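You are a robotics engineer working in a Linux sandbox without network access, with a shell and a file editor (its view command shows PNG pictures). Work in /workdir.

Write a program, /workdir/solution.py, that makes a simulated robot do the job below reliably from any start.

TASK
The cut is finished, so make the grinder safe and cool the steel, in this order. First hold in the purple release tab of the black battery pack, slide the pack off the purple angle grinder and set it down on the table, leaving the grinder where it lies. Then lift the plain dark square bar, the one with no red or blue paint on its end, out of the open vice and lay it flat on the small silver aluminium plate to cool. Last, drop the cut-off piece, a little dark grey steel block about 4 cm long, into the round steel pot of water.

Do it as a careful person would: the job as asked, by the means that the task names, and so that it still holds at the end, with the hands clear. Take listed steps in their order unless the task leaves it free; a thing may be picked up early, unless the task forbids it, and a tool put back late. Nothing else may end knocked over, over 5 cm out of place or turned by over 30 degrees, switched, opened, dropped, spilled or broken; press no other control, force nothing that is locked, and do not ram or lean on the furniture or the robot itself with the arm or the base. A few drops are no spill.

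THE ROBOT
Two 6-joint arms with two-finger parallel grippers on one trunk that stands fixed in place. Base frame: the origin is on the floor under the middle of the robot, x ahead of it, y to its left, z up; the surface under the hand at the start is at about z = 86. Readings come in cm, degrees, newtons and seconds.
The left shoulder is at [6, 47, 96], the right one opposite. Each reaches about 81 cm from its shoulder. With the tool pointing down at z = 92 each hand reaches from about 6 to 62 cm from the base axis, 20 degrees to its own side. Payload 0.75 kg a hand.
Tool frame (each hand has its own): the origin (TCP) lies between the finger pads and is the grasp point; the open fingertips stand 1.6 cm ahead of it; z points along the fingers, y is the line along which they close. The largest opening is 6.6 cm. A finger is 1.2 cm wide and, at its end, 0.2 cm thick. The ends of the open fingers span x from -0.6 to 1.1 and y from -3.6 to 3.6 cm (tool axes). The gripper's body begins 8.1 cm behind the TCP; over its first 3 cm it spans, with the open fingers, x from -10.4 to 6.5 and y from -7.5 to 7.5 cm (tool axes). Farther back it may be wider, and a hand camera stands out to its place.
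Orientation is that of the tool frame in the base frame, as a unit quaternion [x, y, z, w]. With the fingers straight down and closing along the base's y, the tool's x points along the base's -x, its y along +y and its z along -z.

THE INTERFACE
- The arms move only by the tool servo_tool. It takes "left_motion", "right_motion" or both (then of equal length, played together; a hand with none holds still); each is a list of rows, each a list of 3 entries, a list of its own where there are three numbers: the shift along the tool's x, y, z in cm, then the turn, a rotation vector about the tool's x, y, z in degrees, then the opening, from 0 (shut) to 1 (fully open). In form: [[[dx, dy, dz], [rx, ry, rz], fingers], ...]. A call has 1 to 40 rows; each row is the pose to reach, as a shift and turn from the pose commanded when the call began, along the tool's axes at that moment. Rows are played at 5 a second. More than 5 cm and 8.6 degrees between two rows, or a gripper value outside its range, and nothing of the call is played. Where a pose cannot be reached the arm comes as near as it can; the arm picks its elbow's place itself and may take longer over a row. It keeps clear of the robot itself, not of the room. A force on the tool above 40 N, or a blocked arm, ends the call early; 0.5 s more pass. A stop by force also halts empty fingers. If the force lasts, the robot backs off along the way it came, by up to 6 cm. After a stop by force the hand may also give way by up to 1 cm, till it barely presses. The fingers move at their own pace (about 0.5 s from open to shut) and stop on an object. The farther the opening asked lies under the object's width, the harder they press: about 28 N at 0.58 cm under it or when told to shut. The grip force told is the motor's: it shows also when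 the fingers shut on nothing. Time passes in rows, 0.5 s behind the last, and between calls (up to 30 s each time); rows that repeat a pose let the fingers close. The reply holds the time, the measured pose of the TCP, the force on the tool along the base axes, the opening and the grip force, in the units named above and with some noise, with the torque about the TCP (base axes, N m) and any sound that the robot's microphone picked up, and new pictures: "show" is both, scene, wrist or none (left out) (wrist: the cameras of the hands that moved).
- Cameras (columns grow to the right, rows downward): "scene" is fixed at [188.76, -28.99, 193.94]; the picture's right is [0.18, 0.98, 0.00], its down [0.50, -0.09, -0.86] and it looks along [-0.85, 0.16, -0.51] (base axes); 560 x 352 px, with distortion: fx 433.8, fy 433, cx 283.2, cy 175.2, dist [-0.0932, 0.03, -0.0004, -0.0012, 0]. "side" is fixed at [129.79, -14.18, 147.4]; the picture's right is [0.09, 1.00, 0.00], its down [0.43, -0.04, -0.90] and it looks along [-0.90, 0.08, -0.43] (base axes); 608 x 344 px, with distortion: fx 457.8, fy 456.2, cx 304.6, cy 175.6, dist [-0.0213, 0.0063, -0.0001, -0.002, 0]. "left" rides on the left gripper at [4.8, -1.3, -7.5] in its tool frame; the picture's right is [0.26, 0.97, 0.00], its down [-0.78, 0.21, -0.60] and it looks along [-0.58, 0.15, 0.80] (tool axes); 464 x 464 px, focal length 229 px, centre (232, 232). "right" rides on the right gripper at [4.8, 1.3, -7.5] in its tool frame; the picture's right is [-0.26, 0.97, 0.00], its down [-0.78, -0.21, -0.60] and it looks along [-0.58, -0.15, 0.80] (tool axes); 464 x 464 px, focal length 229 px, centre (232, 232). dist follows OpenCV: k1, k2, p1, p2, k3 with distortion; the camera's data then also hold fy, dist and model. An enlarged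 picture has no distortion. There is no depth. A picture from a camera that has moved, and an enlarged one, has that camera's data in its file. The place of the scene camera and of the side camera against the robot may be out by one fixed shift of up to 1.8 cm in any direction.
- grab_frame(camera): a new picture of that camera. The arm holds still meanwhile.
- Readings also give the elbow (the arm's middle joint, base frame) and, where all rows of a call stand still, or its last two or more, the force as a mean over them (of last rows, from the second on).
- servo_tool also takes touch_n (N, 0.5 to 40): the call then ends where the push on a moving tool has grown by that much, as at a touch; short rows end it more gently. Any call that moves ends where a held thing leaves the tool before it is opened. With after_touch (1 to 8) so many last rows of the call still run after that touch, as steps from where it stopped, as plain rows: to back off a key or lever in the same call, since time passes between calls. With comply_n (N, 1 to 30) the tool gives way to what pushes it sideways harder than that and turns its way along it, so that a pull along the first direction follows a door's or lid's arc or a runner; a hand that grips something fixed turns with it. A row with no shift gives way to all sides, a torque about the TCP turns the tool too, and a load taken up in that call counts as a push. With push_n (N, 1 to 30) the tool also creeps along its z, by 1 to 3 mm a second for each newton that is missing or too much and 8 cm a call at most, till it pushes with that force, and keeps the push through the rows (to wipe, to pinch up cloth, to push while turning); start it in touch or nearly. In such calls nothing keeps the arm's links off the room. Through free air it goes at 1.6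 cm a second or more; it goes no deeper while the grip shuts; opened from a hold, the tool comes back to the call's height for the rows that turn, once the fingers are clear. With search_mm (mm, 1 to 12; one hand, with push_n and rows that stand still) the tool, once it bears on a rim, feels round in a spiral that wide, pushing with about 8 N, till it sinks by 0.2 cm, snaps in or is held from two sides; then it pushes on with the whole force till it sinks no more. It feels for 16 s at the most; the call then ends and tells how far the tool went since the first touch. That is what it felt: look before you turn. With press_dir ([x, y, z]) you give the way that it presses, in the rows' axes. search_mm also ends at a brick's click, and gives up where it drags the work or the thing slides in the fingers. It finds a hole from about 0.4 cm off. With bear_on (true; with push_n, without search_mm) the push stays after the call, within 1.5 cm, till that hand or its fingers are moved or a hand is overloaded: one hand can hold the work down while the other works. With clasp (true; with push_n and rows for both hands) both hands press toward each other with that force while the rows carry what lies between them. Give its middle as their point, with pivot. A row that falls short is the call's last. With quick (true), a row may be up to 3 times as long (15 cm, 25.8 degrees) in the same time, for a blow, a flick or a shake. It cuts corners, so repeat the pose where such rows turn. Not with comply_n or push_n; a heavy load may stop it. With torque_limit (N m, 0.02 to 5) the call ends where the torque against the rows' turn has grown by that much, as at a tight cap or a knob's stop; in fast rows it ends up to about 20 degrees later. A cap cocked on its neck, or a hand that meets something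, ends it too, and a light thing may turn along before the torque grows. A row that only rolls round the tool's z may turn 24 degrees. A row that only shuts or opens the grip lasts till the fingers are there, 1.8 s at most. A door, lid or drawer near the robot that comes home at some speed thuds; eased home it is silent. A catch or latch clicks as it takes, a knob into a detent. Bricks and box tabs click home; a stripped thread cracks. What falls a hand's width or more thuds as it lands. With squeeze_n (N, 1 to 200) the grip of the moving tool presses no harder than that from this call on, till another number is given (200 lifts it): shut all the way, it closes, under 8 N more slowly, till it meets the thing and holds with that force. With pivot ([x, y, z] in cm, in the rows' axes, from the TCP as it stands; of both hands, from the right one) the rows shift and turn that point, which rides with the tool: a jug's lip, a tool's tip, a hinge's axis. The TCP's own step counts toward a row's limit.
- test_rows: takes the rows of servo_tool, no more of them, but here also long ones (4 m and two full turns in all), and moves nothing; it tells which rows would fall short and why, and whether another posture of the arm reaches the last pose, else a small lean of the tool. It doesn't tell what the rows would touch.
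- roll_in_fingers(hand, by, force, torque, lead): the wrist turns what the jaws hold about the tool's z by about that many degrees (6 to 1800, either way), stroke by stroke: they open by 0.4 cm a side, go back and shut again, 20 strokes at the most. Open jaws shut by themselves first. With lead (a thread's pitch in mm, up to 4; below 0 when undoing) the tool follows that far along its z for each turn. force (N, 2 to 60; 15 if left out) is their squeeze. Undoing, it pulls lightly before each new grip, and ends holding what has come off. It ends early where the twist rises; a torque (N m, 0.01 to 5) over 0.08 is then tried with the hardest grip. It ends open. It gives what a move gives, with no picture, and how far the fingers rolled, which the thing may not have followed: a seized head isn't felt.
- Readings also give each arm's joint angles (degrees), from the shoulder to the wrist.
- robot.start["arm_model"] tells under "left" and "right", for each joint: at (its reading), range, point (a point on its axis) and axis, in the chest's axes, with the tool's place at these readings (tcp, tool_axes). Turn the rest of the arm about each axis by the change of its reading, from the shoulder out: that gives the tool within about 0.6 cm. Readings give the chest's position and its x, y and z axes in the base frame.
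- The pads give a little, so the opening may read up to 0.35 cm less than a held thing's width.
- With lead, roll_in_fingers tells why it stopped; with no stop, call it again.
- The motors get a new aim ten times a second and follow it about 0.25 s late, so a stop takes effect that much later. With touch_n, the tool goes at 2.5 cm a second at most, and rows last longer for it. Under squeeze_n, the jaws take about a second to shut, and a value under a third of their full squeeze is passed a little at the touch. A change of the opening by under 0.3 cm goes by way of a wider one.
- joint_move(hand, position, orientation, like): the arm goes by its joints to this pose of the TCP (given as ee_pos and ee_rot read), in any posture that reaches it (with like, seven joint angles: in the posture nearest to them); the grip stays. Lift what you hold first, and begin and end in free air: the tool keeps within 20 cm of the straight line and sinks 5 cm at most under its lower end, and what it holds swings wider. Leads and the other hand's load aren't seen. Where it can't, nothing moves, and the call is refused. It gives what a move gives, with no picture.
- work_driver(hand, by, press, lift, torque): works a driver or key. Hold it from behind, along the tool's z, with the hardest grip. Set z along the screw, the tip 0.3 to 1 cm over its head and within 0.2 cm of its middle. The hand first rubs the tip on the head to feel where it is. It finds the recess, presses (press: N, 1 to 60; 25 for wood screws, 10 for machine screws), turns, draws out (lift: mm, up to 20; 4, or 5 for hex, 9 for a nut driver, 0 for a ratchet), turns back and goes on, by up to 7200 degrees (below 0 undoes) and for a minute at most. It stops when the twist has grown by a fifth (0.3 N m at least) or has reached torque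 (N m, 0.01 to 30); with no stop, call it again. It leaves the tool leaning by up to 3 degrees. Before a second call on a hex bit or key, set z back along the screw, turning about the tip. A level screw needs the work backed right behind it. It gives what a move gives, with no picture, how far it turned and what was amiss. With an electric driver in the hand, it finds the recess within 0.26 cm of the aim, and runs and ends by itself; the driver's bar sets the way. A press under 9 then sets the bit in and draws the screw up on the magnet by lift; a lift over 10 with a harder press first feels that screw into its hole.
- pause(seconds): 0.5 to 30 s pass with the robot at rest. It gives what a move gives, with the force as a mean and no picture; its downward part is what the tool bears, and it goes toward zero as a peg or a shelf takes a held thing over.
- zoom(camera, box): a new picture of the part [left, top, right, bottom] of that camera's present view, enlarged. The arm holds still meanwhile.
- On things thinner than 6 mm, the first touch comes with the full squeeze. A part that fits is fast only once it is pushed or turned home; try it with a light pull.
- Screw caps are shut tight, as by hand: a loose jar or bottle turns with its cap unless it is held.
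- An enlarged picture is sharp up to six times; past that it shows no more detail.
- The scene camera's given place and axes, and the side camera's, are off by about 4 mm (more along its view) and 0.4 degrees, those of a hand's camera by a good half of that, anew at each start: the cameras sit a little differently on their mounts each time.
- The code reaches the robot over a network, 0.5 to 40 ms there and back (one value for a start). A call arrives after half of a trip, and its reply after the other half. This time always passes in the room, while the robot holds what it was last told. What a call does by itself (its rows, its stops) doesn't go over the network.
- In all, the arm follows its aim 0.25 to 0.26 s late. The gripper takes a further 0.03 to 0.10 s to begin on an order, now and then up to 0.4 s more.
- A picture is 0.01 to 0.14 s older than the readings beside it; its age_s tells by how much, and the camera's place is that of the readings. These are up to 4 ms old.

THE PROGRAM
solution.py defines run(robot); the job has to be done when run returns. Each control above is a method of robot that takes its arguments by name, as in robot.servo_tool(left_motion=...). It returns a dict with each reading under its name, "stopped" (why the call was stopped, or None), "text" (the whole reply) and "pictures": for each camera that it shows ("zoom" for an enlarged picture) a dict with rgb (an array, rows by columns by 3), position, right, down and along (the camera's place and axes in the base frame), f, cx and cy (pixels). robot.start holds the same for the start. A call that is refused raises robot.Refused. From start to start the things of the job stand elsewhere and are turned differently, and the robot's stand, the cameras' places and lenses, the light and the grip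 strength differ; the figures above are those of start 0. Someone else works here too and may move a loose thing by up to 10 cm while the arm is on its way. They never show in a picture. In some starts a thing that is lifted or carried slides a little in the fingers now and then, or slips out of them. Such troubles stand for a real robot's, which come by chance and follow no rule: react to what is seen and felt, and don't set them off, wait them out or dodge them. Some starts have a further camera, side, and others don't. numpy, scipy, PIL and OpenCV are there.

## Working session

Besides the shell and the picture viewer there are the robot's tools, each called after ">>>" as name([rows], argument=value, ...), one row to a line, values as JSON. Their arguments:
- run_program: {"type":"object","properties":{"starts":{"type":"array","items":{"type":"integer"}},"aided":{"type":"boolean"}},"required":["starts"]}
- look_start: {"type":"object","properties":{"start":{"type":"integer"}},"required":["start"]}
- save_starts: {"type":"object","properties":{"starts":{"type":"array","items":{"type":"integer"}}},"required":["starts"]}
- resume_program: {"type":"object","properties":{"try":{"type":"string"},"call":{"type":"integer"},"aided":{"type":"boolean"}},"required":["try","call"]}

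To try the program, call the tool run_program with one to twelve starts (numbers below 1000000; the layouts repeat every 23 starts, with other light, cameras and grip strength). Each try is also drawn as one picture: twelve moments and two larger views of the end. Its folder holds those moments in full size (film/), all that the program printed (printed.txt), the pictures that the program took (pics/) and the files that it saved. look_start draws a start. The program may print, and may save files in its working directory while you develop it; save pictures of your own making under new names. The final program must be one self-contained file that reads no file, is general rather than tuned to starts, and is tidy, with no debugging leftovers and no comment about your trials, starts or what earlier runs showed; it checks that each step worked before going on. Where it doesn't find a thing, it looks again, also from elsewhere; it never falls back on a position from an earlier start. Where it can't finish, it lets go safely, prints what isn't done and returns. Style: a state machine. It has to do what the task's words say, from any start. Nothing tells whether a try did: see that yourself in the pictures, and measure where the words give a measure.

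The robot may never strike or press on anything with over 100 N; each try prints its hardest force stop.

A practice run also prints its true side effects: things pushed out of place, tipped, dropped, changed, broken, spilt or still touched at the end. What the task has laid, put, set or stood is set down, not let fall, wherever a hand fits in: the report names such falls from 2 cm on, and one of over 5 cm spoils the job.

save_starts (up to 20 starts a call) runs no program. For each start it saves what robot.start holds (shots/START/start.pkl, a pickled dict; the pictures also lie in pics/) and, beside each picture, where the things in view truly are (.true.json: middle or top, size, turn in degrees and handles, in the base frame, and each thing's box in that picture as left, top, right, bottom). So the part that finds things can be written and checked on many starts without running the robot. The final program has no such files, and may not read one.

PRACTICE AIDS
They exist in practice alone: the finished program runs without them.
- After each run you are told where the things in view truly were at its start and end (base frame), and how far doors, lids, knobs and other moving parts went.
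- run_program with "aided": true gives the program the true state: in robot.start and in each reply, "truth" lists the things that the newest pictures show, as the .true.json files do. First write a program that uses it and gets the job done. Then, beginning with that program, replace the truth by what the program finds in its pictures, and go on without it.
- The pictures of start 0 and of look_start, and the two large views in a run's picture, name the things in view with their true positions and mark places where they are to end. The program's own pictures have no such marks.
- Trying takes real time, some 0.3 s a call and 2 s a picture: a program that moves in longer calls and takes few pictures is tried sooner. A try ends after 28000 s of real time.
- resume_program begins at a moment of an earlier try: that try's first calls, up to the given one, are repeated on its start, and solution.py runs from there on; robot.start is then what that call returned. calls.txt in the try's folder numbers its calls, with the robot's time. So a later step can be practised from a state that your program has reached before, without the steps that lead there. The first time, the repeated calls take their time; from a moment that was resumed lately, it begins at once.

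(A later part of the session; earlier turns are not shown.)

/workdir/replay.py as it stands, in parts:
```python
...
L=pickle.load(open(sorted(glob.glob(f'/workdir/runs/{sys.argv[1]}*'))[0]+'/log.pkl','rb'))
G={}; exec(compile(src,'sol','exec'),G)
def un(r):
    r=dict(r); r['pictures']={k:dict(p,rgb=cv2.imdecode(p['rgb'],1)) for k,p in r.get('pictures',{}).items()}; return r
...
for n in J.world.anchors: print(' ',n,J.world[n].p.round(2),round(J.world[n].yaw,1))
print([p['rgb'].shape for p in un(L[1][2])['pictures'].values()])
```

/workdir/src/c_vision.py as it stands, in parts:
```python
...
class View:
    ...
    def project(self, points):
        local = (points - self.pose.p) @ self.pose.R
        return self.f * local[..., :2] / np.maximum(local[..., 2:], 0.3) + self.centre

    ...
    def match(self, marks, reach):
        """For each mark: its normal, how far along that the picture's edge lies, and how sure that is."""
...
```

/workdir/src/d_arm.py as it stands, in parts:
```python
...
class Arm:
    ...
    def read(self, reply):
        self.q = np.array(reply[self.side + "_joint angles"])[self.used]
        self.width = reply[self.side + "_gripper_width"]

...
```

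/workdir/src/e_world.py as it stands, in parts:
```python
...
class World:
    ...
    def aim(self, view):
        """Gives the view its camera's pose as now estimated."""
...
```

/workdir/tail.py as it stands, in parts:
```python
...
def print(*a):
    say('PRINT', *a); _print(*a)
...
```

```bash
cd /workdir && head -40 runs/069_start304/out.txt | cut -c1-260; grep -n "piece" runs/069_start304/out.txt | cut -c1-200 | head -60; cat tail.py | head -120; ls
```

```text
== survey call 0 t 0
   view 0 call 4 scene 
   view 1 call 4 scene 
   view 2 call 4 side 
   view 3 call 4 side 
   leads grinder with pack 0.54[ 52.38 -20.39   0.9 ] 0.39[ 23.66 -17.92 170.3 ] 0.37[  24.11  -22.12 -175.69]
   leads vice 0.64[53.15 -0.11  0.  ] 0.37[ 47.45  -0.05 179.87] 0.27[  50.51   -0.23 -174.02]
   leads pot 0.65[ 0.93 -0.15  0.  ]
   leads bar 0.82[0.73 0.03 0.16]
   leads plate 0.88[ 0.73 -0.03  0.58] 0.47[  0.41  -3.47 -87.77] 0.45[29.49 -7.11 54.8 ]
   leads piece 0.71[ 33.47 -35.61   9.  ] 0.68[ 0.65 -0.05 -1.71] 0.62[ 43.67  35.19 -63.86]
== find_pack call 4 t 104
   view 4 call 6 scene grind 0.71/194 vice 0.78/199 bar 0.75/22
   view 5 call 6 side grind 0.65/186 vice 0.78/208 pot 0.88/5 bar 0.84/60 piece 0.71/15
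   firm grinder with pack True 0.68 0.00 [ 52.99 -20.49   0.59]
== plan_pack call 6 t 122
   go right [ 37.22 -23.69 107.13] z [ 0.  0. -1.] q [ 36.   6.  80.   0.  94. -24.] err [-0.01 -0.07  0.14]
   view 6 call 11 scene grind 0.82/170 vice 0.82/150 pot 0.74/37 bar 0.89/45
   view 7 call 11 side grind 0.64/226 vice 0.76/162 pot 0.91/34 bar 0.83/43
   view 8 call 11 right grind 0.82/110 vice 0.75/139 bar 0.88/34 plate 0.71/4 [ 1.56  0.05  0.23 -3.82 -2.93  0.02] 0.49
== grip_pack call 11 t 137
   go right [ 38.47 -20.72 105.45] z [ 0.  0. -1.] q [ 38.  11.  76.   4.  95. -52.] err [-0.21  0.17  0.19]
   view 9 call 13 right grind 0.83/135 vice 0.79/88 pot 0.80/59 bar 0.89/29 plate 0.74/18 piece 0.60/2 [ 1.76  0.06  0.23 -3.78 -2.97  0.15] 0.43
   firm grinder with pack True 0.83 0.00 [ 0.51 -0.06  0.55]
      line 14 [ 38.53 -20.7  100.45] err [ 0.08  0.18 -0.32] [-0.16 -0.02  0.04] F [5.  3.7 5.2] w 6.59
   view 10 call 15 right grind 0.83/162 vice 0.81/96 pot 0.71/63 bar 0.90/30 plate 0.64/13 [ 1.79  0.12  0.29 -3.9  -3.21  0.28] 0.42
   firm grinder with pack True 0.83 0.00 [ 0.55 -0.    0.53]
      line 16 [ 38.57 -20.63  99.75] err [ 0.05  0.19 -0.14] [ 0.47 -0.05  0.3 ] F [14.5 11.9  4.4] w 6.59
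      line 17 [ 38.57 -20.63  99.75] err [ 0.08 -0.06 -0.02] [-0.02 -0.06 -0.04] F [-1.4 -0.7 -9.1] w 6.59
      line 18 [ 38.57 -20.63  97.45] err [-0.11  0.14 -0.1 ] [ 0.43  0.31 -0.07] F [2.3 1.8 6.1] w 6.59
      line 19 [ 38.87 -20.63  96.03] err [0.03 0.14 0.49] [ 0.49 -0.52 -0.28] F [-12.3  -6.8   2.1] w 6.57
      line 20 [ 38.87 -20.63  95.82] err [0.05 0.11 0.65] [ 0.57 -0.46 -0.41] F [ 4.1  3.  19.1] w 6.51
   ! 21 None click
      grip 0 5.43
== free_pack call 21 t 166
      line 22 [ 39.43 -20.63  95.82] err [-0.29  0.27  0.59] [ 0.31 -0.06 -0.15] F [-20.6  -9.1   4.4] w 5.44
      line 23 [ 39.75 -20.62  95.96] err [-0.24  0.41  0.59] [ 0.18 -0.28 -0.3 ] F [-24.  -10.2   1.4] w 5.51
   ! 24 None pop
      line 24 [ 40.08 -20.62  96.09] err [-0.37  0.39  0.55] [0.64 0.07 0.03] F [-18.6  -8.    3.3] w 5.52
== slide_pack call 24 t 179
11:   leads piece 0.71[ 33.47 -35.61   9.  ] 0.68[ 0.65 -0.05 -1.71] 0.62[ 43.67  35.19 -63.86]
14:   view 5 call 6 side grind 0.65/186 vice 0.78/208 pot 0.88/5 bar 0.84/60 piece 0.71/15
23:   view 9 call 13 right grind 0.83/135 vice 0.79/88 pot 0.80/59 bar 0.89/29 plate 0.74/18 piece 0.60/2 [ 1.76  0.06  0.23 -3.78 -2.97  0.15] 0.43
61:   view 15 call 42 side vice 0.83/2 pot 0.75/8 piece 0.31/8 grind 0.61/145 pack 0.88/96
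122:== find_piece call 82 t 359
123:   firm piece False 0.00 0.00 [ 33.6  -35.67   8.61]
125:   view 34 call 84 side vice 0.75/268 pot 0.79/9 piece 0.46/13 grind 0.61/148 pack 0.85/94
126:   firm piece False 0.46 0.00 [ 33.61 -35.66   9.11]
129:   view 36 call 89 side vice 0.75/269 pot 0.80/9 piece 0.52/12 grind 0.61/148 pack 0.80/69
130:   view 37 call 89 right vice 0.82/29 piece 0.26/10 grind 0.72/77 [ 1.64  0.14  0.3  -3.8  -3.02  0.19] 0.37
131:   firm piece False 0.41 0.08 [ 33.74 -35.58   9.7 ]
132:   leads piece 0.48[ 21.87 -35.62   9.72] 0.44[ 33.81 -35.42   9.  ] 0.40[ 27.77 -35.26  29.71]
133:   sees piece False 0.41 [ 33.74 -35.58   9.7 ]
138:   leads piece 0.53[ 33.87 -35.56  11.14] 0.49[ 21.85 -35.4    1.87] 0.37[ 33.13 -27.31  82.58]
139:   sees piece True 0.61 [ 34.07 -35.59   8.72]
140:   firm piece True 0.61 0.00 [ 34.07 -35.59   8.72]
141:== grip_piece call 94 t 400
143:PRINT grip_piece: there is no way to grip the piece
147:== find_piece call 95 t 406
149:   view 42 call 97 side vice 0.75/267 pot 0.81/10 grind 0.62/147 pack 0.85/94 piece 0.73/14
150:   firm piece True 0.73 0.00 [ 34.06 -35.59   8.78]
151:== grip_piece call 97 t 409
153:PRINT grip_piece: there is no way to grip the piece
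157:== find_piece call 98 t 420
159:   view 44 call 100 side vice 0.75/267 pot 0.79/10 grind 0.63/147 pack 0.85/94 piece 0.72/14
160:   firm piece True 0.72 0.00 [ 34.06 -35.59   8.75]
161:== grip_piece call 100 t 423
163:PRINT grip_piece: there is no way to grip the piece
167:== find_piece call 101 t 428
169:   view 46 call 103 side vice 0.75/267 pot 0.80/10 grind 0.63/147 pack 0.85/94 piece 0.73/14
170:   firm piece True 0.73 0.00 [ 34.05 -35.59   8.7 ]
171:== grip_piece call 103 t 431
173:PRINT grip_piece: there is no way to grip the piece
177:== find_piece call 104 t 436
179:   view 48 call 106 side vice 0.75/267 pot 0.81/10 grind 0.63/147 pack 0.85/94 piece 0.72/14
180:   firm piece True 0.72 0.00 [ 34.05 -35.59   8.7 ]
181:== grip_piece call 106 t 440
183:PRINT grip_piece: there is no way to grip the piece
187:== find_piece call 107 t 446
189:   view 50 call 109 side vice 0.74/267 pot 0.81/10 grind 0.63/147 pack 0.85/94 piece 0.73/14
190:   firm piece True 0.73 0.00 [ 34.05 -35.59   8.69]
191:== grip_piece call 109 t 449
193:PRINT grip_piece: there is no way to grip the piece
197:== find_piece call 110 t 454
199:   view 52 call 112 side vice 0.74/267 pot 0.80/10 grind 0.63/147 pack 0.85/94 piece 0.74/14
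200:   firm piece True 0.74 0.00 [ 34.04 -35.59   8.73]
201:== grip_piece call 112 t 459
203:PRINT grip_piece: there is no way to grip the piece
207:== find_piece call 113 t 469
209:   view 54 call 115 side vice 0.75/267 pot 0.80/10 grind 0.63/147 pack 0.85/94 piece 0.72/14
210:   firm piece True 0.72 0.00 [ 34.04 -35.59   8.72]
211:== grip_piece call 115 t 473
213:PRINT grip_piece: there is no way to grip the piece
221:PRINT Not done: the piece is not in the pot


# ======================= development only
import pickle, time, traceback
np.set_printoptions(precision=2, suppress=True, linewidth=220)
_out = open('out.txt', 'w'); _T = {}; _LOG = []; _N = [0]; _t0 = time.time(); _print = print
def say(*a):
    _out.write(' '.join(f'{x:.2f}' if isinstance(x, float) else str(x) for x in a) + '\n'); _out.flush()
def print(*a):
    say('PRINT', *a); _print(*a)
def _pack(r):
    r = dict(r); r['pictures'] = {k: dict(p, rgb=cv2.imencode('.png', p['rgb'])[1]) for k, p in r.get('pictures', {}).items()}; return r
class _Spy:
    def __init__(s, robot):
        s.r = robot; s.Refused = robot.Refused; s.start = robot.start; _LOG.append(('start', {}, _pack(s.start))); s.note(s.start)
    def note(s, r):
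        for t in r.get('truth', []): _T[t['name']] = t
    def __getattr__(s, n):
        def f(**k):
            if time.time() - _t0 > 3000: raise RuntimeError('dev time limit')
            r = getattr(s.r, n)(**k); _LOG.append((n, k, _pack(r))); s.note(r); s.last = r
            if r.get('stopped') or r.get('heard'): say('   !', len(_LOG) - 1, r.get('stopped'), r.get('heard'))
            return r
        return f
def _true(n):
    m = {'bar': 'square steel bar', 'plate': 'aluminium coupon', 'piece': 'steel sample', 'pot': 'quench pot', 'pack': 'battery pack'}
    if n in m and m[n] in _T: t = _T[m[n]]; return placed(*t['centre'], t['yaw'])
    if n.startswith('grinder') and 'cut-off disc' in _T: c = _T['cut-off disc']['centre']; return placed(c[0] - 13.1, c[1], 86, _T.get('angle grinder', {}).get('yaw', 0))
    if n == 'vice' and 'vice jaw' in _T: c = _T['vice jaw']['centre']; return placed(c[0] - 1.7, c[1], 86, 0)
def _err(n, p):
    t = _true(n)
    return np.r_[p.p[:2], p.yaw] if t is None else np.r_[(p.p - t.p)[:2], wrap(p.yaw - t.yaw, KINDS[n].period or 1e-6)]
def _wrap(cls, name, after):
    f = getattr(cls, name)
    def g(s, *a, **k):
        r = f(s, *a, **k); after(s, r, *a, **k); return r
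    g.__name__ = name; setattr(cls, name, g)
def _draw(W, view):
    im = (255 * (view.rgb[..., ::-1] / 255.) ** .7).astype('u1').copy()
    cs, _ = cv2.findContours(view.open, cv2.RETR_LIST, cv2.CHAIN_APPROX_SIMPLE); cv2.drawContours(im, cs, -1, (255, 128, 0), 1)
    for u in view.project(W.marks(view, list(W.anchors), 9).points): cv2.circle(im, tuple(map(int, u * 16)), 10, (0, 255, 255), -1, cv2.LINE_AA, 4)
    cv2.putText(im, f'{_N[0]} {view.camera}', (5, 18), 0, .6, (0, 0, 255), 2); cv2.imwrite(f'o{_N[0]:03d}.jpg', im); _N[0] += 1
def _took(s, r, views):
    for v in views:
        say(f'   view {_N[0]} call {len(_LOG) - 1}', v.camera, ' '.join(f'{n[:5]} {a:.2f}/{b:.0f}' for n, (a, b) in s.world.support([v], list(s.world.anchors)).items()),
            *((s.world.arms[v.camera].offset, s.world.doubt(s.world.arms[v.camera])) if v.camera in s.world.arms else ())); _draw(s.world, v)
def _moved(s, r, end, *a, **k):
    rp = s.robot.last
    say('      line', len(_LOG) - 1, end.p, 'err', s.pose.p - end.p, rotvec(s.pose.R @ end.R.T), 'F', np.array(rp[s.side + '_contact_force']), 'w', s.width)
_wrap(Lookout, 'take_in', _took)
_wrap(Lookout, 'leads', lambda s, r, n, *a, **k: say('   leads', n, *[f'{x:.2f}{_err(n, p)}' for x, p in r[:1] + [e for e in r if np.linalg.norm(e[1].p - r[0][1].p) > 2.5][:2]]))
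_wrap(Lookout, 'sees', lambda s, r, n, *a, **k: say('   sees', n, r, *((float(s.world.share(s.views, n, s.world[n])), _err(n, s.world[n])) if n in s.world else ())))
_wrap(Lookout, 'go', lambda s, r, arm, p: say('   go', arm.side, p.p, 'z', p.R[:, 2], 'q', arm.q.round(), 'err', arm.pose.p - p.p))
_wrap(Arm, 'line', _moved)
_wrap(Arm, 'grip', lambda s, r, o: say('      grip', o, s.width))
_wrap(Planner, 'route', lambda s, r, arm, g: len(r) > 1 and say('   raised', arm.fk(r[0]).p - arm.fk(arm.q).p, arm.fk(r[1]).p - arm.fk(g).p))
_wrap(Planner, 'stick_grip', lambda s, r, *a: say('   grip', r and (r.arm.side, r.hold.p, r.hold.R[:, 2], r.hold.R[:, 0], r.opening)))
_wrap(Lookout, 'firm', lambda s, r, n, **k: n in s.world and s.views and say('   firm', n, r, float(s.world.share(s.views, n, s.world[n])), float(s.world.suspicion(s.views, n, s.world[n])), _err(n, s.world[n])))
_wrap(Job, 'let_go', lambda s, r, *a: say('   let go'))
_wrap(Job, 'check_load', lambda s, r: say('   held', [(n[:8], _T[n]['centre'], _T[n]['tilt']) for n in ('battery pack', 'square steel bar', 'steel sample') if n in _T and s.grip.arm.load[0] in n.replace('sample', 'piece')]))
_wrap(World, 'pot_floor', lambda s, r, v: say('   pot floor', float(r.max())))
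def _state(n):
    f = getattr(Job, n)
    def g(s):
        say(f'== {n} call {len(_LOG) - 1} t {time.time() - _t0:.0f}'); return f(s)
    g.__name__ = n; setattr(Job, n, g)
for _n in [n for n in vars(Job) if n.split('_')[0] in ('survey', 'find', 'grip', 'plan', 'free', 'slide', 'set', 'lay', 'drop', 'recover', 'give', 'finish', 'check') and n not in ('check_load', 'set_down')]: _state(_n)
def run(robot):
    try: Job(_Spy(robot)).run()
    except Exception: say(traceback.format_exc()); _print(traceback.format_exc()[-600:])
    say(f'END t {time.time() - _t0:.0f}'); pickle.dump(_LOG, open('log.pkl', 'wb'))
__pycache__
arm0.py
brief.py
build.sh
calib.py
dev.py
dumptruth.py
e1.py
e10.py
e11.py
e12.py
e13.py
e14.py
e15.py
e2.py
e3.py
e4.py
e5.py
e6.py
e7.py
e8.py
e9.py
errmodel.py
exp.sh
explib.py
final_043.py
final_059.py
fingers.py
fit0.pkl
fit1.pkl
fitdev.py
fitdims.py
fitgive.py
hook1.py
hook2.py
hook3.py
hook4.py
hook5.py
kin.py
lib.py
mk15.py
model0.py
mont.py
off.py
pics
reach.py
rect.py
replay.py
res.py
runs
sfm.py
shots
showlog.py
solution.py
src
src_bak_040
src_bak_041
src_bak_043
start0
sub.py
t1.py
t10.py
t10a.txt
t10b.txt
t11.py
t12.py
t13.py
t14.py
t15.py
t16.py
t17.py
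t18.py
t19.py
t2.py
t20.py
t21.py
t3.py
t4.py
t5.py
t6.py
t7.py
t8.py
t9.py
tail.py
tau.py
tr.py
v
```

View /workdir/runs/069_start304/o044.jpg

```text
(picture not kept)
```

```bash
cd /workdir && sed -n 122,146p runs/069_start304/out.txt | cut -c1-220; python - <<'E'
import cv2,numpy as np
ims=[cv2.imread(f'runs/069_start304/o{n:03d}.jpg') for n in (37,40,2,3)]
h=max(i.shape[0] for i in ims)
pad=lambda i: np.pad(i,((0,h-i.shape[0]),(0,608-i.shape[1]),(0,0)))
cv2.imwrite('v/m.png',np.vstack([np.hstack([pad(i) for i in ims[:2]]),np.hstack([pad(i) for i in ims[2:]])]))
E
cat src/c_vision.py
```

```text
== find_piece call 82 t 359
   firm piece False 0.00 0.00 [ 33.6  -35.67   8.61]
   view 33 call 84 scene vice 0.77/87 grind 0.58/118 pack 0.83/16
   view 34 call 84 side vice 0.75/268 pot 0.79/9 piece 0.46/13 grind 0.61/148 pack 0.85/94
   firm piece False 0.46 0.00 [ 33.61 -35.66   9.11]
   go right [ 55.63 -28.08 103.85] z [ 0.3   0.17 -0.94] q [ 17.  20.  68.   8.  75. -11.] err [-0.24 -0.33  0.08]
   view 35 call 89 scene vice 0.79/87 grind 0.57/117
   view 36 call 89 side vice 0.75/269 pot 0.80/9 piece 0.52/12 grind 0.61/148 pack 0.80/69
   view 37 call 89 right vice 0.82/29 piece 0.26/10 grind 0.72/77 [ 1.64  0.14  0.3  -3.8  -3.02  0.19] 0.37
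   firm piece False 0.41 0.08 [ 33.74 -35.58   9.7 ]
   leads piece 0.48[ 21.87 -35.62   9.72] 0.44[ 33.81 -35.42   9.  ] 0.40[ 27.77 -35.26  29.71]
   sees piece False 0.41 [ 33.74 -35.58   9.7 ]
   go right [ 54.19 -22.96 103.8 ] z [ 0.64  0.   -0.77] q [  32.   14.   84.  -24.   53. -134.] err [-0.03  0.02  0.02]
   view 38 call 94 scene vice 0.78/87 grind 0.59/118 pack 0.86/16
   view 39 call 94 side vice 0.75/269 pot 0.80/9 grind 0.61/148 pack 0.83/94
   view 40 call 94 right vice 0.71/38 pot 0.87/2 grind 0.63/159 pack 0.76/32 [ 1.5   0.15  0.25 -3.67 -3.03 -0.04] 0.32
   leads piece 0.53[ 33.87 -35.56  11.14] 0.49[ 21.85 -35.4    1.87] 0.37[ 33.13 -27.31  82.58]
   sees piece True 0.61 [ 34.07 -35.59   8.72]
   firm piece True 0.61 0.00 [ 34.07 -35.59   8.72]
== grip_piece call 94 t 400
   grip None
PRINT grip_piece: there is no way to grip the piece
== recover call 94 t 402
      grip 3.40 3.35
   let go
# ---------------------------------------------------------------- pictures

# Points on the edges of things, each with the stretch of edge that it stands for.
Marks = namedtuple("Marks", "points spans weights owner")


def outline(things, names, eye, spacing):
    """The edges of the named ones among the things (name: pose) that show from `eye`, about `spacing` radians apart."""
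    parts = [(owner, part, pose) for owner, (name, pose) in enumerate(things.items()) for part in KINDS[name].parts]
    rows = [np.column_stack([pose(points), spans @ pose.R.T, *(np.full(len(points), n) for n in (weight, owner, k))])
            for k, (owner, part, pose) in enumerate(parts) if part.weight and list(things)[owner] in names
            for points, spans, weight in part.edges((~pose)(eye), spacing)]
    rows = np.vstack(rows + [np.zeros((0, 9))])
    for k, (_, part, pose) in enumerate(parts):
        rows = rows[(rows[:, 8] == k) | ~part.hides((~pose)(eye), (~pose)(rows[:, :3]))]
    return Marks(rows[:, :3], rows[:, 3:6], rows[:, 6], rows[:, 7].astype(int))


def only(marks, chosen):
    return Marks(*(column[chosen] for column in marks))


class View:
    """One picture: where its camera is, and how plainly edges of each direction show in it."""

    DIRECTIONS = 12
    BLURS = vec(1.2, 1.8, 2.7, 4.0, 6.0)
    TONES = np.array([[0.3, 0.5, 0.2], [1, -1, 0], [-0.5, -0.5, 1]], "f4")

    def __init__(self, camera, picture):
        self.camera, self.rgb = camera, picture["rgb"]
        self.f, self.centre = picture["f"], vec(picture["cx"], picture["cy"]) - 0.5
        axes = np.array([picture["right"], picture["down"], picture["along"]]).T
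        self.told = self.pose = Pose(picture["position"], Rotation.from_matrix(axes).as_matrix())
        self.height, self.width = self.rgb.shape[:2]
        self.open = np.pad(np.ones((self.height - 6, self.width - 6), "u1"), 3)
        self.tones = cv2.GaussianBlur(np.log(self.rgb.astype("f4") + 25) @ self.TONES.T, (0, 0), 0.7)
        self.ridges, self.faint = self.find_ridges()
        self.percents = {}

    def find_ridges(self):
        """For each direction, thin lines where the picture changes across it; and the change that is just noise."""
        dx, dy = (cv2.Sobel(self.tones, cv2.CV_32F, i, 1 - i, scale=1 / 8) for i in (1, 0))
        v, u = np.mgrid[-5:6, -5:6]
        strengths, crests = [], []
        for angle in np.pi * np.arange(self.DIRECTIONS) / self.DIRECTIONS:
            c, s = float(np.cos(angle)), float(np.sin(angle))
            streak = np.exp(-0.5 * ((u * c + v * s) / 2.5) ** 2 - 0.5 * ((v * c - u * s) / 0.5) ** 2)
            change = cv2.filter2D(dy * c - dx * s, -1, streak / streak.sum())
            strength = np.sqrt(cv2.transform(change * change, np.ones((1, 3))))
            beside = [cv2.warpAffine(strength, np.array([[1, 0, -k * s], [0, 1, k * c]]), (self.width, self.height))
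                      for k in (-1, 1)]
            strengths.append(strength)
            crests.append((strength >= beside[0]) & (strength > beside[1]))
        strengths = np.array(strengths)
        faint = 0.006 + 2 * float(np.median(strengths[:, ::4, ::4]))
        crests = np.array(crests) & (strengths > 0.85 * strengths.max(0))
        return crests * strengths ** 2 / (strengths ** 2 + faint ** 2), faint

    def evidence(self, blur, cells):
        """For each cell (a direction and a pixel), up to 1 for an edge of that direction within `blur` pixels."""
        blur = self.BLURS[np.abs(np.log(self.BLURS / blur)).argmin()]
        if blur not in self.percents:
            near = np.array([cv2.GaussianBlur(layer * self.open, (0, 0), blur) for layer in self.ridges])
            near = np.minimum(near * np.float32(2.5 * blur), 1)
            self.percents[blur] = np.rint(125 * (near - near.mean(0))).astype("i1")
        return self.percents[blur].take(cells) * np.float32(0.01)

    def depth(self, points):
        return (points - self.pose.p) @ self.pose.R[:, 2]

    def project(self, points):
        local = (points - self.pose.p) @ self.pose.R
        return self.f * local[..., :2] / np.maximum(local[..., 2:], 0.3) + self.centre

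    def cover(self, mask, points, margin):
        """Clears in `mask` what the hull of `points` hides, and `margin` pixels round it."""
        points = points[self.depth(points) > 0.5]
        if len(points) > 2:
            hull = cv2.convexHull(np.clip(self.project(points), -9000, 9000).astype("i4"))
            cv2.fillConvexPoly(mask, hull, 0)
            cv2.polylines(mask, [hull], True, 0, int(2 * margin) + 1)

    def index(self, u, v):
        row, column = np.clip(v + 0.5, 0, self.height - 1), np.clip(u + 0.5, 0, self.width - 1)
        return row.astype("i4") * self.width + column.astype("i4")

    def shows(self, points):
        return (self.open.take(self.index(*self.project(points).T)) > 0) & (self.depth(points) > 1)

    def colourful(self, points):
        """Which of the points show in a strong colour."""
        hues = self.tones.reshape(-1, 3)[:, 1:]
        return np.linalg.norm(hues[self.index(*self.project(points).T)] - np.median(hues[::50], 0), axis=1) > 0.4

    def strokes(self, marks):
        """The marks in pixels: places, half stretches, offsets of their direction's layer, and weights."""
        places = self.project(marks.points)
        halves = self.project(marks.points + marks.spans / 2) - places
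        angles = np.arctan2(halves[:, 1], halves[:, 0])
        layers = np.round(angles / np.pi * self.DIRECTIONS).astype("i4") % self.DIRECTIONS
        weights = marks.weights * np.minimum(np.linalg.norm(halves, axis=1) / 4, 1)
        return places, halves, layers * self.open.size, weights

    def match(self, marks, reach):
        """For each mark: its normal, how far along that the picture's edge lies, and how sure that is."""
        places, halves, _, _ = self.strokes(marks)
        normals = unit(halves) @ np.array([[0, 1.0], [-1, 0]])
        offsets = np.arange(-int(2.5 * reach + 2), int(2.5 * reach + 2) + 0.1, 0.5)
        grid = (places[:, None, None] + offsets[:, None, None] * normals[:, None, None]
                + np.linspace(-0.8, 0.8, 5)[:, None] * halves[:, None, None])
        profile = cv2.remap(self.tones, grid.reshape(len(places), -1, 2).astype("f4"), None, cv2.INTER_LINEAR,
                            borderMode=cv2.BORDER_REPLICATE).reshape(len(places), -1, 5, 3).mean(2)
        change = np.linalg.norm(profile[:, 2:] - profile[:, :-2], axis=-1)
        a, b, c = change[:, :-2], change[:, 1:-1], change[:, 2:]
        peaks = offsets[2:-2] + 0.5 * np.clip(0.5 * (a - c) / (a - 2 * b + c - 1e-9), -0.5, 0.5)
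        votes = ((b >= a) & (b > c)) * b ** 2 / (b ** 2 + (1.5 * self.faint) ** 2) * (1 + 5 * np.minimum(b, 0.2))
        votes = votes * np.exp(-0.5 * (peaks / reach) ** 2)
        total = votes.sum(1)
        return normals, (votes * peaks).sum(1) / (total + 1e-9), total / (total + 0.3)


class Search:
    """Seeks one thing in several views at once; `rest` is its pose but for a shift and turn on the level."""

    def __init__(self, name, rest, views, masks):
        self.name, self.kind, self.rest = name, KINDS[name], rest
        self.views, self.masks = views, masks

    def rate(self, x, y, yaw, shifts, tolerance):
        """The share of the thing's edges that the pictures bear out, for each shift from (x, y)."""
        pose, (found, seen) = placed(x, y, 0, yaw) @ self.rest, np.zeros((2, len(shifts)))
        slack = np.abs(shifts).max() + self.kind.size.max() / 2
        for view, mask in zip(self.views, self.masks):
            depth, place = view.depth(pose.p), view.project(pose.p)
            beyond = np.maximum(-place, place - (view.width, view.height)).max()
            if depth < 2 or beyond > 2 * slack * view.f / depth:
                continue
            spacing = np.clip(self.kind.size.max() / 12 / depth, 3 / view.f, None)
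            marks = outline({self.name: pose}, [self.name], view.pose.p, spacing)
            _, halves, layers, _ = view.strokes(marks)
            weights = marks.weights * np.linalg.norm(halves, axis=1)
            local = ((marks.points - view.pose.p) @ view.pose.R).astype("f4")
            moved = (shifts @ view.pose.R[:2]).astype("f4")
            scale = np.float32(view.f) / np.maximum(moved[:, 2:] + local[:, 2], 0.3)
            u, v = ((moved[:, i:i + 1] + local[:, i]) * scale + np.float32(view.centre[i]) for i in (0, 1))
            pixels, weights = view.index(u, v), (weights / (weights.sum() + 1e-9)).astype("f4")
            shown = mask.take(pixels).astype("f4")
            found += (shown * view.evidence(tolerance * view.f / depth, layers + pixels)) @ weights
            seen += shown @ weights
        return found / np.maximum(seen + 0.1, 0.75)

    def best(self, x, y, yaws, reach, step, tolerance):
        line = np.arange(-round(reach / step), round(reach / step) + 1) * step
        shifts = np.stack(np.meshgrid(line, line), -1).reshape(-1, 2)
        for yaw in yaws:
            rates = self.rate(x, y, yaw, shifts, tolerance)
            yield rates.max(), x + shifts[rates.argmax(), 0], y + shifts[rates.argmax(), 1], yaw

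    def run(self, centre, reach, yaw=0.0, swing=180.0):
        """The likeliest places within `reach` (x, y) of `centre` and `swing` of `yaw`, as (rate, pose), best first."""
        step, period = self.kind.step, self.kind.period
        turn = np.degrees(2.6 * step / np.hypot(*self.kind.size[:2]))
        swing = min(swing, period / 2)
        yaws = yaw + np.linspace(-swing, swing, 2 * int(np.ceil(swing / turn)) + 1)
        side = max(0.4 * min(np.linalg.norm(view.pose.p - centre) for view in self.views), 8.0)
        counts = np.ceil(2 * np.ones(2) * reach / side).astype(int)
        xs, ys = (centre[i] + (np.ones(2) * reach)[i] * ((2 * np.arange(n) + 1) / n - 1) for i, n in enumerate(counts))
        rough = sorted((found for x in xs for y in ys
                        for found in self.best(x, y, yaws, np.max(reach / counts), step, 0.5 * step)), reverse=True)
        leads = []
        for found in rough:
            apart = (np.hypot(found[1] - lead[1], found[2] - lead[2]) > 2.5
                     or abs(wrap(found[3] - lead[3], period or 1)) > 3 * turn for lead in leads)
            if len(leads) < 5 / step and all(apart):
                leads.append(found)
        for share, tolerance in ((0.4, 0.3 * step), (0.15, 0.15)):
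            turns = share * turn * (np.arange(-2, 3) if period else np.zeros(1))
            leads = [max(self.best(x, y, yaw + turns, 3 * share * step, share * step, tolerance))
                     for _, x, y, yaw in leads]
        return [(float(rate), placed(x, y, 0, yaw) @ self.rest) for rate, x, y, yaw in sorted(leads, reverse=True)]
```

View /workdir/v/m.png

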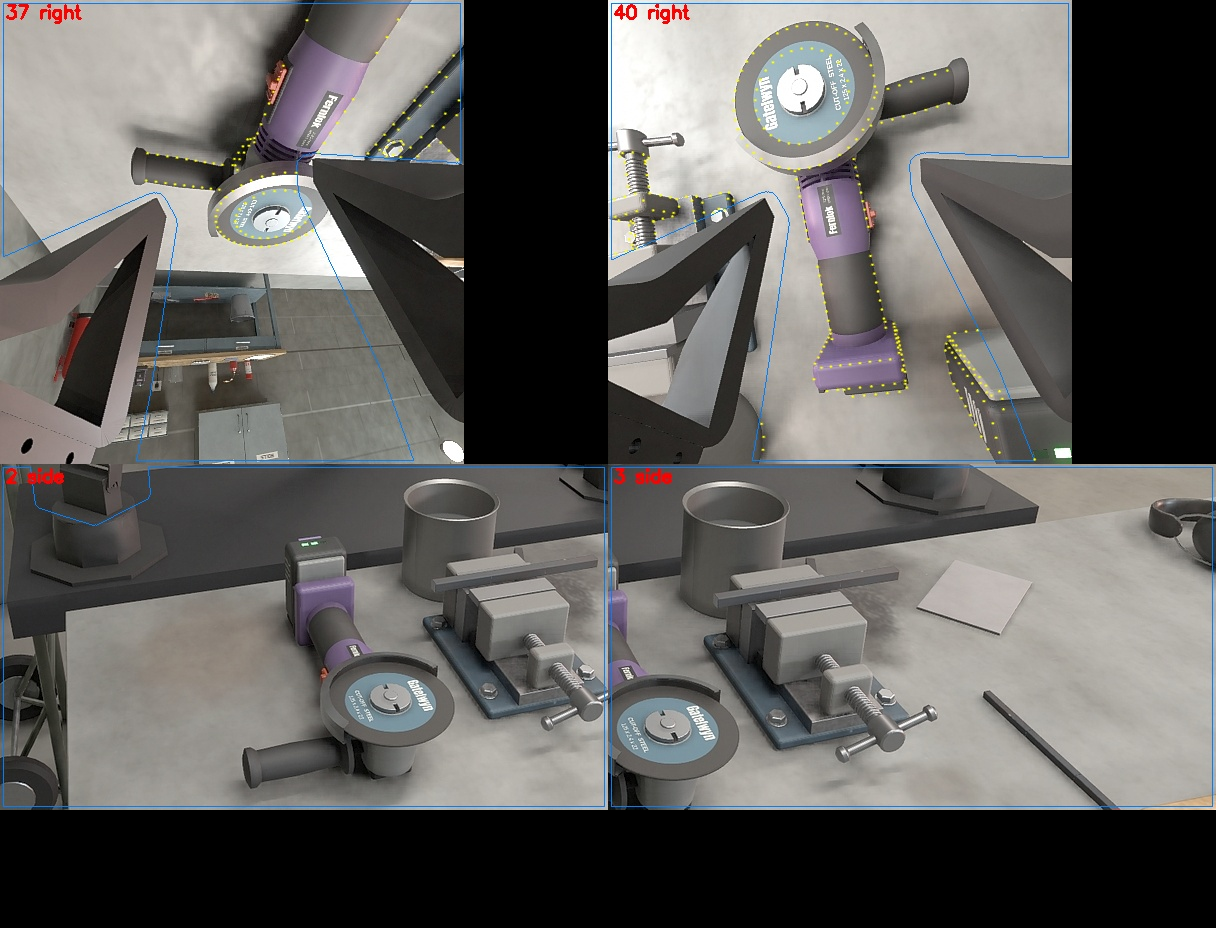

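```bash
cd /workdir && cat > t22.py <<'E'
import glob,re,numpy as np
rows=[]
for d in sorted(glob.glob('runs/0[2-9]*')):
    try: L=open(d+'/out.txt').read().split('\n')
    except: continue
    st=None; goz=None; n=0
    for i,l in enumerate(L):
        if l.startswith('=='): st=l.split()[1]
        if l.startswith('   go'): last='go'; goz=l
        if l.startswith('      line'): last='line'
        m=re.match(r'\s+view (\d+) call \d+ (left|right) .*piece ([\d.\-]+)/(\d+)',l)
        if m and st in('find_piece','grip_piece') and 'side' in L[i-1]+' ' or m and st in('find_piece','grip_piece') and ' scene ' in L[i-1]:
            rows.append((d[5:],st,int(m.group(1)),float(m.group(3)),int(m.group(4))))
print(len(rows))
s=np.array([r[3]*min(r[4]/8,1) for r in rows]); print(np.sort(s).round(2))
for r,x in zip(rows,s):
    if x<0.66: print(r,round(x,2))
E
python t22.py
```

```text
48
[-0.02 -0.02 -0.02 -0.01  0.    0.01  0.01  0.02  0.18  0.24  0.26  0.28
  0.38  0.38  0.39  0.44  0.48  0.49  0.54  0.58  0.58  0.61  0.62  0.63
  0.66  0.68  0.7   0.71  0.72  0.73  0.73  0.73  0.73  0.73  0.73  0.74
  0.74  0.74  0.75  0.76  0.77  0.79  0.79  0.8   0.83  0.84  0.86  0.93]
('027_start44', 'find_piece', 45, 0.48, 15) 0.48
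('027_start44', 'find_piece', 48, 0.58, 15) 0.58
('031_start65', 'find_piece', 55, 0.28, 8) 0.28
('032_start12', 'grip_piece', 36, 0.54, 10) 0.54
('032_start12', 'grip_piece', 41, 0.63, 16) 0.63
('032_start16', 'find_piece', 37, -0.02, 12) -0.02
('032_start16', 'find_piece', 40, -0.01, 12) -0.01
('032_start3', 'grip_piece', 27, 0.61, 15) 0.61
('035_start7', 'find_piece', 27, 0.62, 5) 0.39
('035_start7', 'find_piece', 29, 0.38, 5) 0.24
('035_start8', 'find_piece', 27, 0.62, 15) 0.62
('035_start8', 'find_piece', 29, 0.58, 15) 0.58
('035_start9', 'find_piece', 25, 0.0, 15) 0.0
('035_start9', 'find_piece', 27, 0.02, 15) 0.02
('038_start16', 'find_piece', 28, -0.02, 15) -0.02
('038_start16', 'find_piece', 31, 0.01, 15) 0.01
('039_start26', 'find_piece', 24, 0.38, 10) 0.38
('041_start108', 'find_piece', 37, 0.49, 15) 0.49
('041_start110', 'find_piece', 42, 0.38, 9) 0.38
('042_start105', 'find_piece', 40, 0.44, 15) 0.44
('042_start117', 'find_piece', 40, -0.02, 15) -0.02
('042_start117', 'find_piece', 49, 0.18, 12) 0.18
('056_start16', 'find_piece', 39, 0.01, 12) 0.01
('069_start304', 'find_piece', 37, 0.26, 10) 0.26
```

```bash
cd /workdir && for p in 039_start26:24 041_start108:37 041_start110:42 042_start105:40 027_start44:45 031_start65:55 035_start7:27 042_start117:49 032_start12:36; do d=${p%:*}; n=${p#*:}; echo "--- $p"; grep -A6 -B3 "view $n call" runs/$d/out.txt | cut -c1-150 | grep -v line; done
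```

```text
--- 039_start26:24
   go right [ 33.75 -15.81 103.85] z [ 0.    0.34 -0.94] q [ 41.   2.  94.  15.  73. -54.] err [-0.15 -0.13  0.76]
   view 22 call 45 scene vice 0.97/139 pot 0.82/118 bar 0.97/99 piece 0.47/7 grind 0.83/62 pack 0.85/38
   view 23 call 45 side vice 0.82/291 pot 0.85/105 bar 0.81/75 plate 0.96/33 grind 0.73/48 pack 0.51/23
   view 24 call 45 right vice 0.76/96 pot 0.75/67 bar 0.73/14 piece 0.38/10 grind 0.77/30 [ 0.17 -0.32 -0.08  0.4  -1.83  2.51] 0.34
   firm piece False 0.42 0.00 [ -4.57 -16.11  62.  ]
   leads piece 0.38[-1.11 -6.41 10.  ] 0.36[-4.23 -4.75 47.14] 0.33[ -3.31 -15.9   84.27]
   sees piece False 0.42 [ -4.57 -16.11  62.  ]
   go right [ 35.56  -8.69 106.26] z [-0.17  0.3  -0.94] q [ 44.  22.  63.  19.  93. 103.] err [-0.07  0.06 -0.02]
   view 25 call 50 scene vice 0.97/139 pot 0.81/119 bar 0.97/99 grind 0.84/62 pack 0.86/38
   view 26 call 50 side vice 0.81/291 pot 0.85/105 bar 0.82/75 plate 0.97/33 grind 0.74/48 pack 0.52/23
--- 041_start108:37
   go left [ 31.9   24.74 106.28] z [ 0.  0. -1.] q [ 40.  -4.  93.   2.  90. -74.] err [0.02 0.02 0.39]
   view 35 call 87 scene vice 0.85/189 pot 0.74/116 plate 0.94/60 piece 0.60/20 bar 0.91/61
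   view 36 call 87 side vice 0.87/257 pot 0.84/62 plate 0.93/61 piece 0.41/22 bar 0.97/74
   view 37 call 87 left vice 0.78/82 pot 0.79/29 plate 0.97/17 piece 0.49/15 bar 0.97/12 [ 0.81  0.37 -0.19 -2.05  0.15 -5.13] 0.37
   firm piece False 0.50 0.00 [ 0.99 -0.51  1.06]
   leads piece 0.66[-0.03  0.02  4.29] 0.48[13.94  6.42 17.14] 0.28[ -1.57 -13.41  11.44]
   sees piece True 0.77 [-0.07  0.06 -0.34]
   firm piece True 0.77 0.01 [-0.07  0.06 -0.34]
== grip_piece call 87 t 1102
   grip ('left', array([0.  , 0.  , 1.85]), array([ 0.,  0., -1.]), array([1., 0., 0.]), np.float64(3.4000000000000004))
--- 041_start110:42
   go left [ 43.67  25.74 106.28] z [ 0.  0. -1.] q [29. 15. 69.  3. 96. -2.] err [0.17 0.01 0.19]
   view 40 call 96 scene vice 0.88/29 plate 0.94/80 piece 0.42/12 bar 0.96/80
   view 41 call 96 side vice 0.83/160 pot 0.99/13 plate 0.93/75 piece -0.05/7 grind 0.71/3 bar 0.89/72
   view 42 call 96 left vice 0.18/21 plate 0.97/43 piece 0.38/9 bar 0.98/40 [ 0.91  0.12 -0.18 -3.79 -0.22  1.81] 0.39
   firm piece False 0.29 0.23 [13.43 18.53 62.14]
   leads piece 0.32[ 11.93  17.21 -24.44] 0.31[20.02 21.09 62.11] 0.30[18.81 20.81 67.01]
   sees piece False 0.29 [13.43 18.53 62.14]
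   go left [ 43.67  22.2  106.28] z [ 0.  0. -1.] q [32. 19. 64.  4. 98. 62.] err [-0.05  0.1   0.21]
   view 43 call 100 scene vice 0.88/29 plate 0.94/80 bar 0.96/85
   view 44 call 100 side vice 0.82/159 pot 0.99/13 plate 0.92/76 grind 0.69/3 bar 0.89/72
--- 042_start105:40
   go left [ 65.01  43.34 103.8 ] z [ 0.56  0.32 -0.77] q [  12.   27.   65.  -29.   60. -129.] err [ 0.03 -0.22  0.36]
   view 38 call 90 scene plate 0.71/50 piece 0.61/19 bar 0.97/51
   view 39 call 90 side vice 0.79/161 pot 0.92/50 plate 0.79/55 grind 0.84/11 bar 0.96/66
   view 40 call 90 left plate 0.87/37 piece 0.44/15 bar 0.97/32 [-0.24  0.09 -0.   -1.04  0.2  -0.93] 0.41
   firm piece False 0.53 0.31 [ 37.96  38.99 -67.81]
   leads piece 0.31[28.83 28.62 85.43] 0.27[41.65 35.41 16.86] 0.25[ 50.78  39.47 -71.  ]
   sees piece False 0.53 [ 37.96  38.99 -67.81]
   go left [ 65.01  53.67 103.8 ] z [ 0.56 -0.32 -0.77] q [-15.  29.  61.  32.  63. 128.] err [0.13 0.08 0.54]
   view 41 call 96 scene plate 0.72/50 bar 1.00/51
   view 42 call 96 side vice 0.79/161 pot 0.92/50 plate 0.80/55 grind 0.85/11 bar 0.97/66
--- 027_start44:45
   go left [ 66.45  33.67 103.8 ] z [ 0.64  0.   -0.77] q [  17.   29.   62.  -16.   50. -158.] err [ 0.06 -0.07 -0.19]
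   view 43 call 101 scene plate 0.91/55 piece 0.51/16 bar 0.94/58
   view 44 call 101 side vice 0.82/161 pot 0.69/10 plate 0.88/62 grind 0.65/64 pack 0.65/13 bar 0.93/62
   view 45 call 101 left plate 0.87/37 piece 0.48/15 bar 0.97/40 [-1.34 -0.3   0.14  3.53  0.18 -0.97] 0.36
   firm piece False 0.50 0.32 [43.82 33.63 14.46]
   leads piece 0.32[49.45 33.67 10.15] 0.28[ 40.18  37.29 -72.  ] 0.24[55.19 45.37 36.56]
   sees piece False 0.50 [43.82 33.63 14.46]
   go left [ 66.45  33.67 103.8 ] z [ 0.64  0.   -0.77] q [  17.   28.   62.  -16.   51. -159.] err [0.06 0.08 0.19]
   view 46 call 105 scene plate 0.91/55 piece 0.51/16 bar 0.94/58
   view 47 call 105 side vice 0.82/161 pot 0.64/6 plate 0.88/62 grind 0.65/64 pack 0.66/13 bar 0.94/62
--- 031_start65:55
   go right [ 28.75 -10.24 106.66] z [ 0.3   0.17 -0.94] q [  63.    3.   88.  -14.   74. -146.] err [0.22 0.2  0.21]
   view 53 call 123 scene vice 0.87/200 pot 0.79/116 grind 0.77/41 pack 0.74/17
   view 54 call 123 side vice 0.87/257 pot 0.72/109 grind 0.78/90
   view 55 call 123 right pot 0.89/68 grind 0.91/14 piece 0.28/8 [ 0.14 -0.2  -0.63  2.44 -1.49  0.11] 0.33
   firm piece False 0.28 0.00 [ -7.08   0.72 -85.31]
   leads piece 0.56[ 2.94 -1.35 -4.44] 0.55[-6.98  9.73 41.98] 0.43[-5.36  9.45  1.27]
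   sees piece True 0.24 [ 0.14 -1.07 -1.75]
== finish call 123 t 587
END t 600
--- 035_start7:27
   firm piece False 0.51 0.00 [-14.66   2.58  -2.58]
   go left [ 34.9   18.25 106.28] z [ 0.  0. -1.] q [  44.    9.   78.    2.   92. -103.] err [0.1  0.11 0.1 ]
   view 26 call 76 scene vice 0.88/281 pot 0.86/104 plate 0.93/68 piece 0.86/7 bar 0.97/89
   view 27 call 76 left vice 0.88/87 pot 0.27/22 plate 1.01/32 piece 0.62/5 grind 0.31/21 pack 0.01/11 bar 0.99/44 [ 0.7  -0.06 -0.01 -2.01  0.48 -2.2
   firm piece False 0.76 0.37 [-14.52   2.79  -2.98]
   leads piece 0.45[-3.99 14.41 29.  ] 0.36[-1.21  0.82 -2.44] 0.35[-11.62   5.78 -43.13]
   sees piece False 0.76 [-14.52   2.79  -2.98]
   go left [ 34.9   14.72 106.28] z [ 0.  0. -1.] q [  48.   15.   69.    2.   95. -160.] err [-0.03  0.11  0.31]
   view 28 call 79 scene vice 0.88/281 pot 0.86/104 plate 0.95/67 piece 0.88/7 bar 0.97/89
   view 29 call 79 left vice 0.69/1 pot 0.79/65 plate 0.93/42 piece 0.38/5 bar 1.01/61 [ 0.6  -0.01 -0.1  -2.05  0.46 -1.67] 0.36
--- 042_start117:49
   go right [ 58.61 -37.1  103.8 ] z [ 0.32  0.56 -0.77] q [ -1.  21.  74.  37.  68. 110.] err [ 0.05 -0.06  0.35]
   view 47 call 101 scene vice 0.83/88 grind 0.63/109 pack 0.97/13 piece 0.14/3
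   view 48 call 101 side vice 0.74/227 pot 0.82/11 plate 0.71/3 grind 0.66/139 pack 0.83/49 piece 0.61/12
   view 49 call 101 right vice 0.82/98 pot 0.89/3 grind 0.53/105 pack 0.83/5 piece 0.18/12 [-0.21  0.    0.14  0.38 -0.56 -0.21] 0.30
   firm piece False 0.36 0.00 [ 24.75 -42.98  10.83]
   leads piece 0.43[ 24.64 -42.9   10.  ] 0.41[ 24.98 -37.65  32.85] 0.37[ 25.28 -50.58 -67.14]
   sees piece False 0.36 [ 24.75 -42.98  10.83]
   go right [ 56.74 -47.85 103.85] z [ 0.17  0.3  -0.94] q [ -8.  25.  62.  18.  87. -68.] err [ 0.01 -0.16 -0.21]
   view 50 call 106 scene vice 1.01/1 grind 0.63/113 pack 0.97/20
   view 51 call 106 side vice 0.74/152 pot 0.92/37 grind 0.66/132 pack 0.85/87
--- 032_start12:36
   sees piece True 0.79 [-0.34 -0.1   0.94]
   view 34 call 80 scene vice 0.86/174 pot 0.80/119 piece 0.83/21
   view 35 call 80 side grind 1.08/9 vice 0.76/70 pot 0.90/74 piece 0.85/23
   view 36 call 80 right vice 0.80/14 pot 0.68/45 plate 0.57/23 piece 0.54/10 bar 0.77/29 [ 0.27 -0.16  0.02 -0.64  0.96  0.79] 0.44
   grip None
PRINT grip_piece: there is no way to grip the piece
== recover call 80 t 444
      grip 6.20 6.15
   let go
== find_piece call 81 t 456
```

```bash
cd /workdir && rm -rf src_bak_059 && cp -r src src_bak_059 && grep -n "class Cylinder" -A32 src/a_geom.py && cat > t23.py <<'E'
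import sys,glob,pickle,cv2,numpy as np
sys.argv=['x','069_start304','97']
src=open('replay.py').read().replace("print([p['rgb'].shape for p in un(L[1][2])['pictures'].values()])","")
exec(src)
W=J.world
ims=[]
for call,cam in ((89,'right'),(97,'side')):
    pass
v=[v for v in J.eyes.views if v.camera=='side'][0]
W.aim(v)
im=cv2.resize((255*(v.rgb[...,::-1]/255.)**.6).astype('u1'),None,fx=4,fy=4,interpolation=cv2.INTER_CUBIC)
g=W['grinder']
for y,r,c in ((-5,2.2,(0,255,255)),(-4,2.2,(0,0,255)),(-3,2.2,(0,255,0)),(-14,2.0,(255,0,0))):
    a=np.linspace(0,2*np.pi,40)
    P=np.c_[13.1+r*np.cos(a),np.full(40,y),3.3+r*np.sin(a)]
    for u in v.project(g(P)): cv2.circle(im,tuple(map(int,(u+.5)*4)),2,c,-1)
cv2.imwrite('v/m.png',im[800:1384,500:1700])
E
python t23.py
```

```text
121:class Cylinder:
122-    """A cylinder along one of the frame's axes; `rings` are the ends whose outline shows."""
123-
124-    def __init__(self, axis, centre, span, radius, weight=1.0, rings=(0, 1), sides=True, bore=-np.inf):
125-        self.k, self.span, self.radius, self.bore = axis, span, radius, bore
126-        self.weight, self.rings, self.sides = weight, rings, sides
127-        self.axis = np.eye(3)[axis]
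128-        self.centre = np.insert(vec(*centre), axis, 0.0)
129-
130-    def edges(self, eye, spacing):
131-        u, v = np.eye(3)[(self.k + 1) % 3], np.eye(3)[(self.k + 2) % 3]
132-        to_eye = eye - self.centre
133-        step = spacing * np.linalg.norm(to_eye - np.mean(self.span) * self.axis)
134-        n = int(np.clip(2 * np.pi * self.radius / step, 8, 60))
135-        angle = 2 * np.pi * np.arange(n)[:, None] / n
136-        radial = np.cos(angle) * u + np.sin(angle) * v
137-        for end in self.rings:
138-            points = self.centre + self.span[end] * self.axis + self.radius * radial
139-            shows = (((eye - points) * radial).sum(1) > 0) | ((eye[self.k] - self.span[end]) * (end - 0.5) > 0)
140-            yield points[shows], np.cross(self.axis, radial)[shows] * min(2 * np.pi / n, 0.3) * self.radius, self.weight
141-        across = to_eye - (to_eye @ self.axis) * self.axis
142-        cos = self.radius / np.linalg.norm(across)
143-        if self.sides and cos < 1:
144-            length = self.span[1] - self.span[0]
145-            n = int(np.clip(round(length / step), 1, 40))
146-            s = self.span[0] + (np.arange(n)[:, None] + 0.5) / n * length
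147-            for side in (-1, 1):
148-                out = cos * unit(across) + side * np.sqrt(1 - cos ** 2) * np.cross(self.axis, unit(across))
149-                points = self.centre + self.radius * out + s * self.axis
150-                yield points, np.tile(self.axis * length / n, (n, 1)), self.weight
151-
152-    def corners(self):
153-        ring = [rot(turn * self.axis) @ np.roll(self.axis, 1) * self.radius for turn in range(0, 360, 20)]
base MB 99.73828125
grip_piece: there is no way to grip the piece
grip_piece: there is no way to grip the piece
calls 98 of 120 peak MB 273.51171875 cpu 63.973872422999996
  vice [52.8   0.12 86.  ] 0.3
  pot [ 3.354e+01 -6.000e-02  8.600e+01] 0.0
  plate [42.22 29.71 86.  ] -50.8
  grinder [ 53.13 -20.33  86.  ] 0.5
  pack [ 39.42 -32.15  86.  ] -0.3
  bar [42.68 30.17 86.4 ] 129.0
  piece [ 64.96 -22.89  86.  ] -15.2Traceback (most recent call last):
  File "/workdir/t23.py", line 9, in <module>
    v=[v for v in J.eyes.views if v.camera=='side'][0]
      ~~~~~~~~~~~~~~~~~~~~~~~~~~~~~~~~~~~~~~~~~~~~~^^^
IndexError: list index out of range
```

View /workdir/v/m.png

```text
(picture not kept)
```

```bash
cd /workdir && cat > t23.py <<'E'
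import sys,glob,pickle,cv2,numpy as np
sys.argv=['x','069_start304','6']
src=open('replay.py').read().replace("print([p['rgb'].shape for p in un(L[1][2])['pictures'].values()])","")
exec(src)
W=J.world
v=G['View']('side',un(L[97][2])['pictures']['zoom'])
W.aim(v)
im=cv2.resize((255*(v.rgb[...,::-1]/255.)**.6).astype('u1'),None,fx=4,fy=4,interpolation=cv2.INTER_CUBIC)
g=W['grinder with pack']
for y,r,c in ((-5,2.2,(0,255,255)),(-4,2.2,(0,0,255)),(-3,2.2,(0,255,0)),(-14,2.0,(255,0,0))):
    a=np.linspace(0,2*np.pi,40)
    P=np.c_[13.1+r*np.cos(a),np.full(40,y),3.3+r*np.sin(a)]
    for u in v.project(g(P)): cv2.circle(im,tuple(map(int,(u+.5)*4)),2,c,-1)
cv2.imwrite('v/m.png',im[800:1384,500:1700])
E
python t23.py
```

```text
base MB 100.1171875
calls 7 of 120 peak MB 245.3671875 cpu 21.180510398000003
  grinder with pack [ 52.99 -20.49  86.  ] 0.6
  vice [5.3e+01 3.0e-02 8.6e+01] 0.2
  pot [33.74 -0.14 86.  ] 0.0
  bar [48.28  2.51 94.5 ] 90.1
  plate [42.66 30.09 86.  ] -52.5
  piece [ 64.66 -23.04  86.  ] -15.2
```

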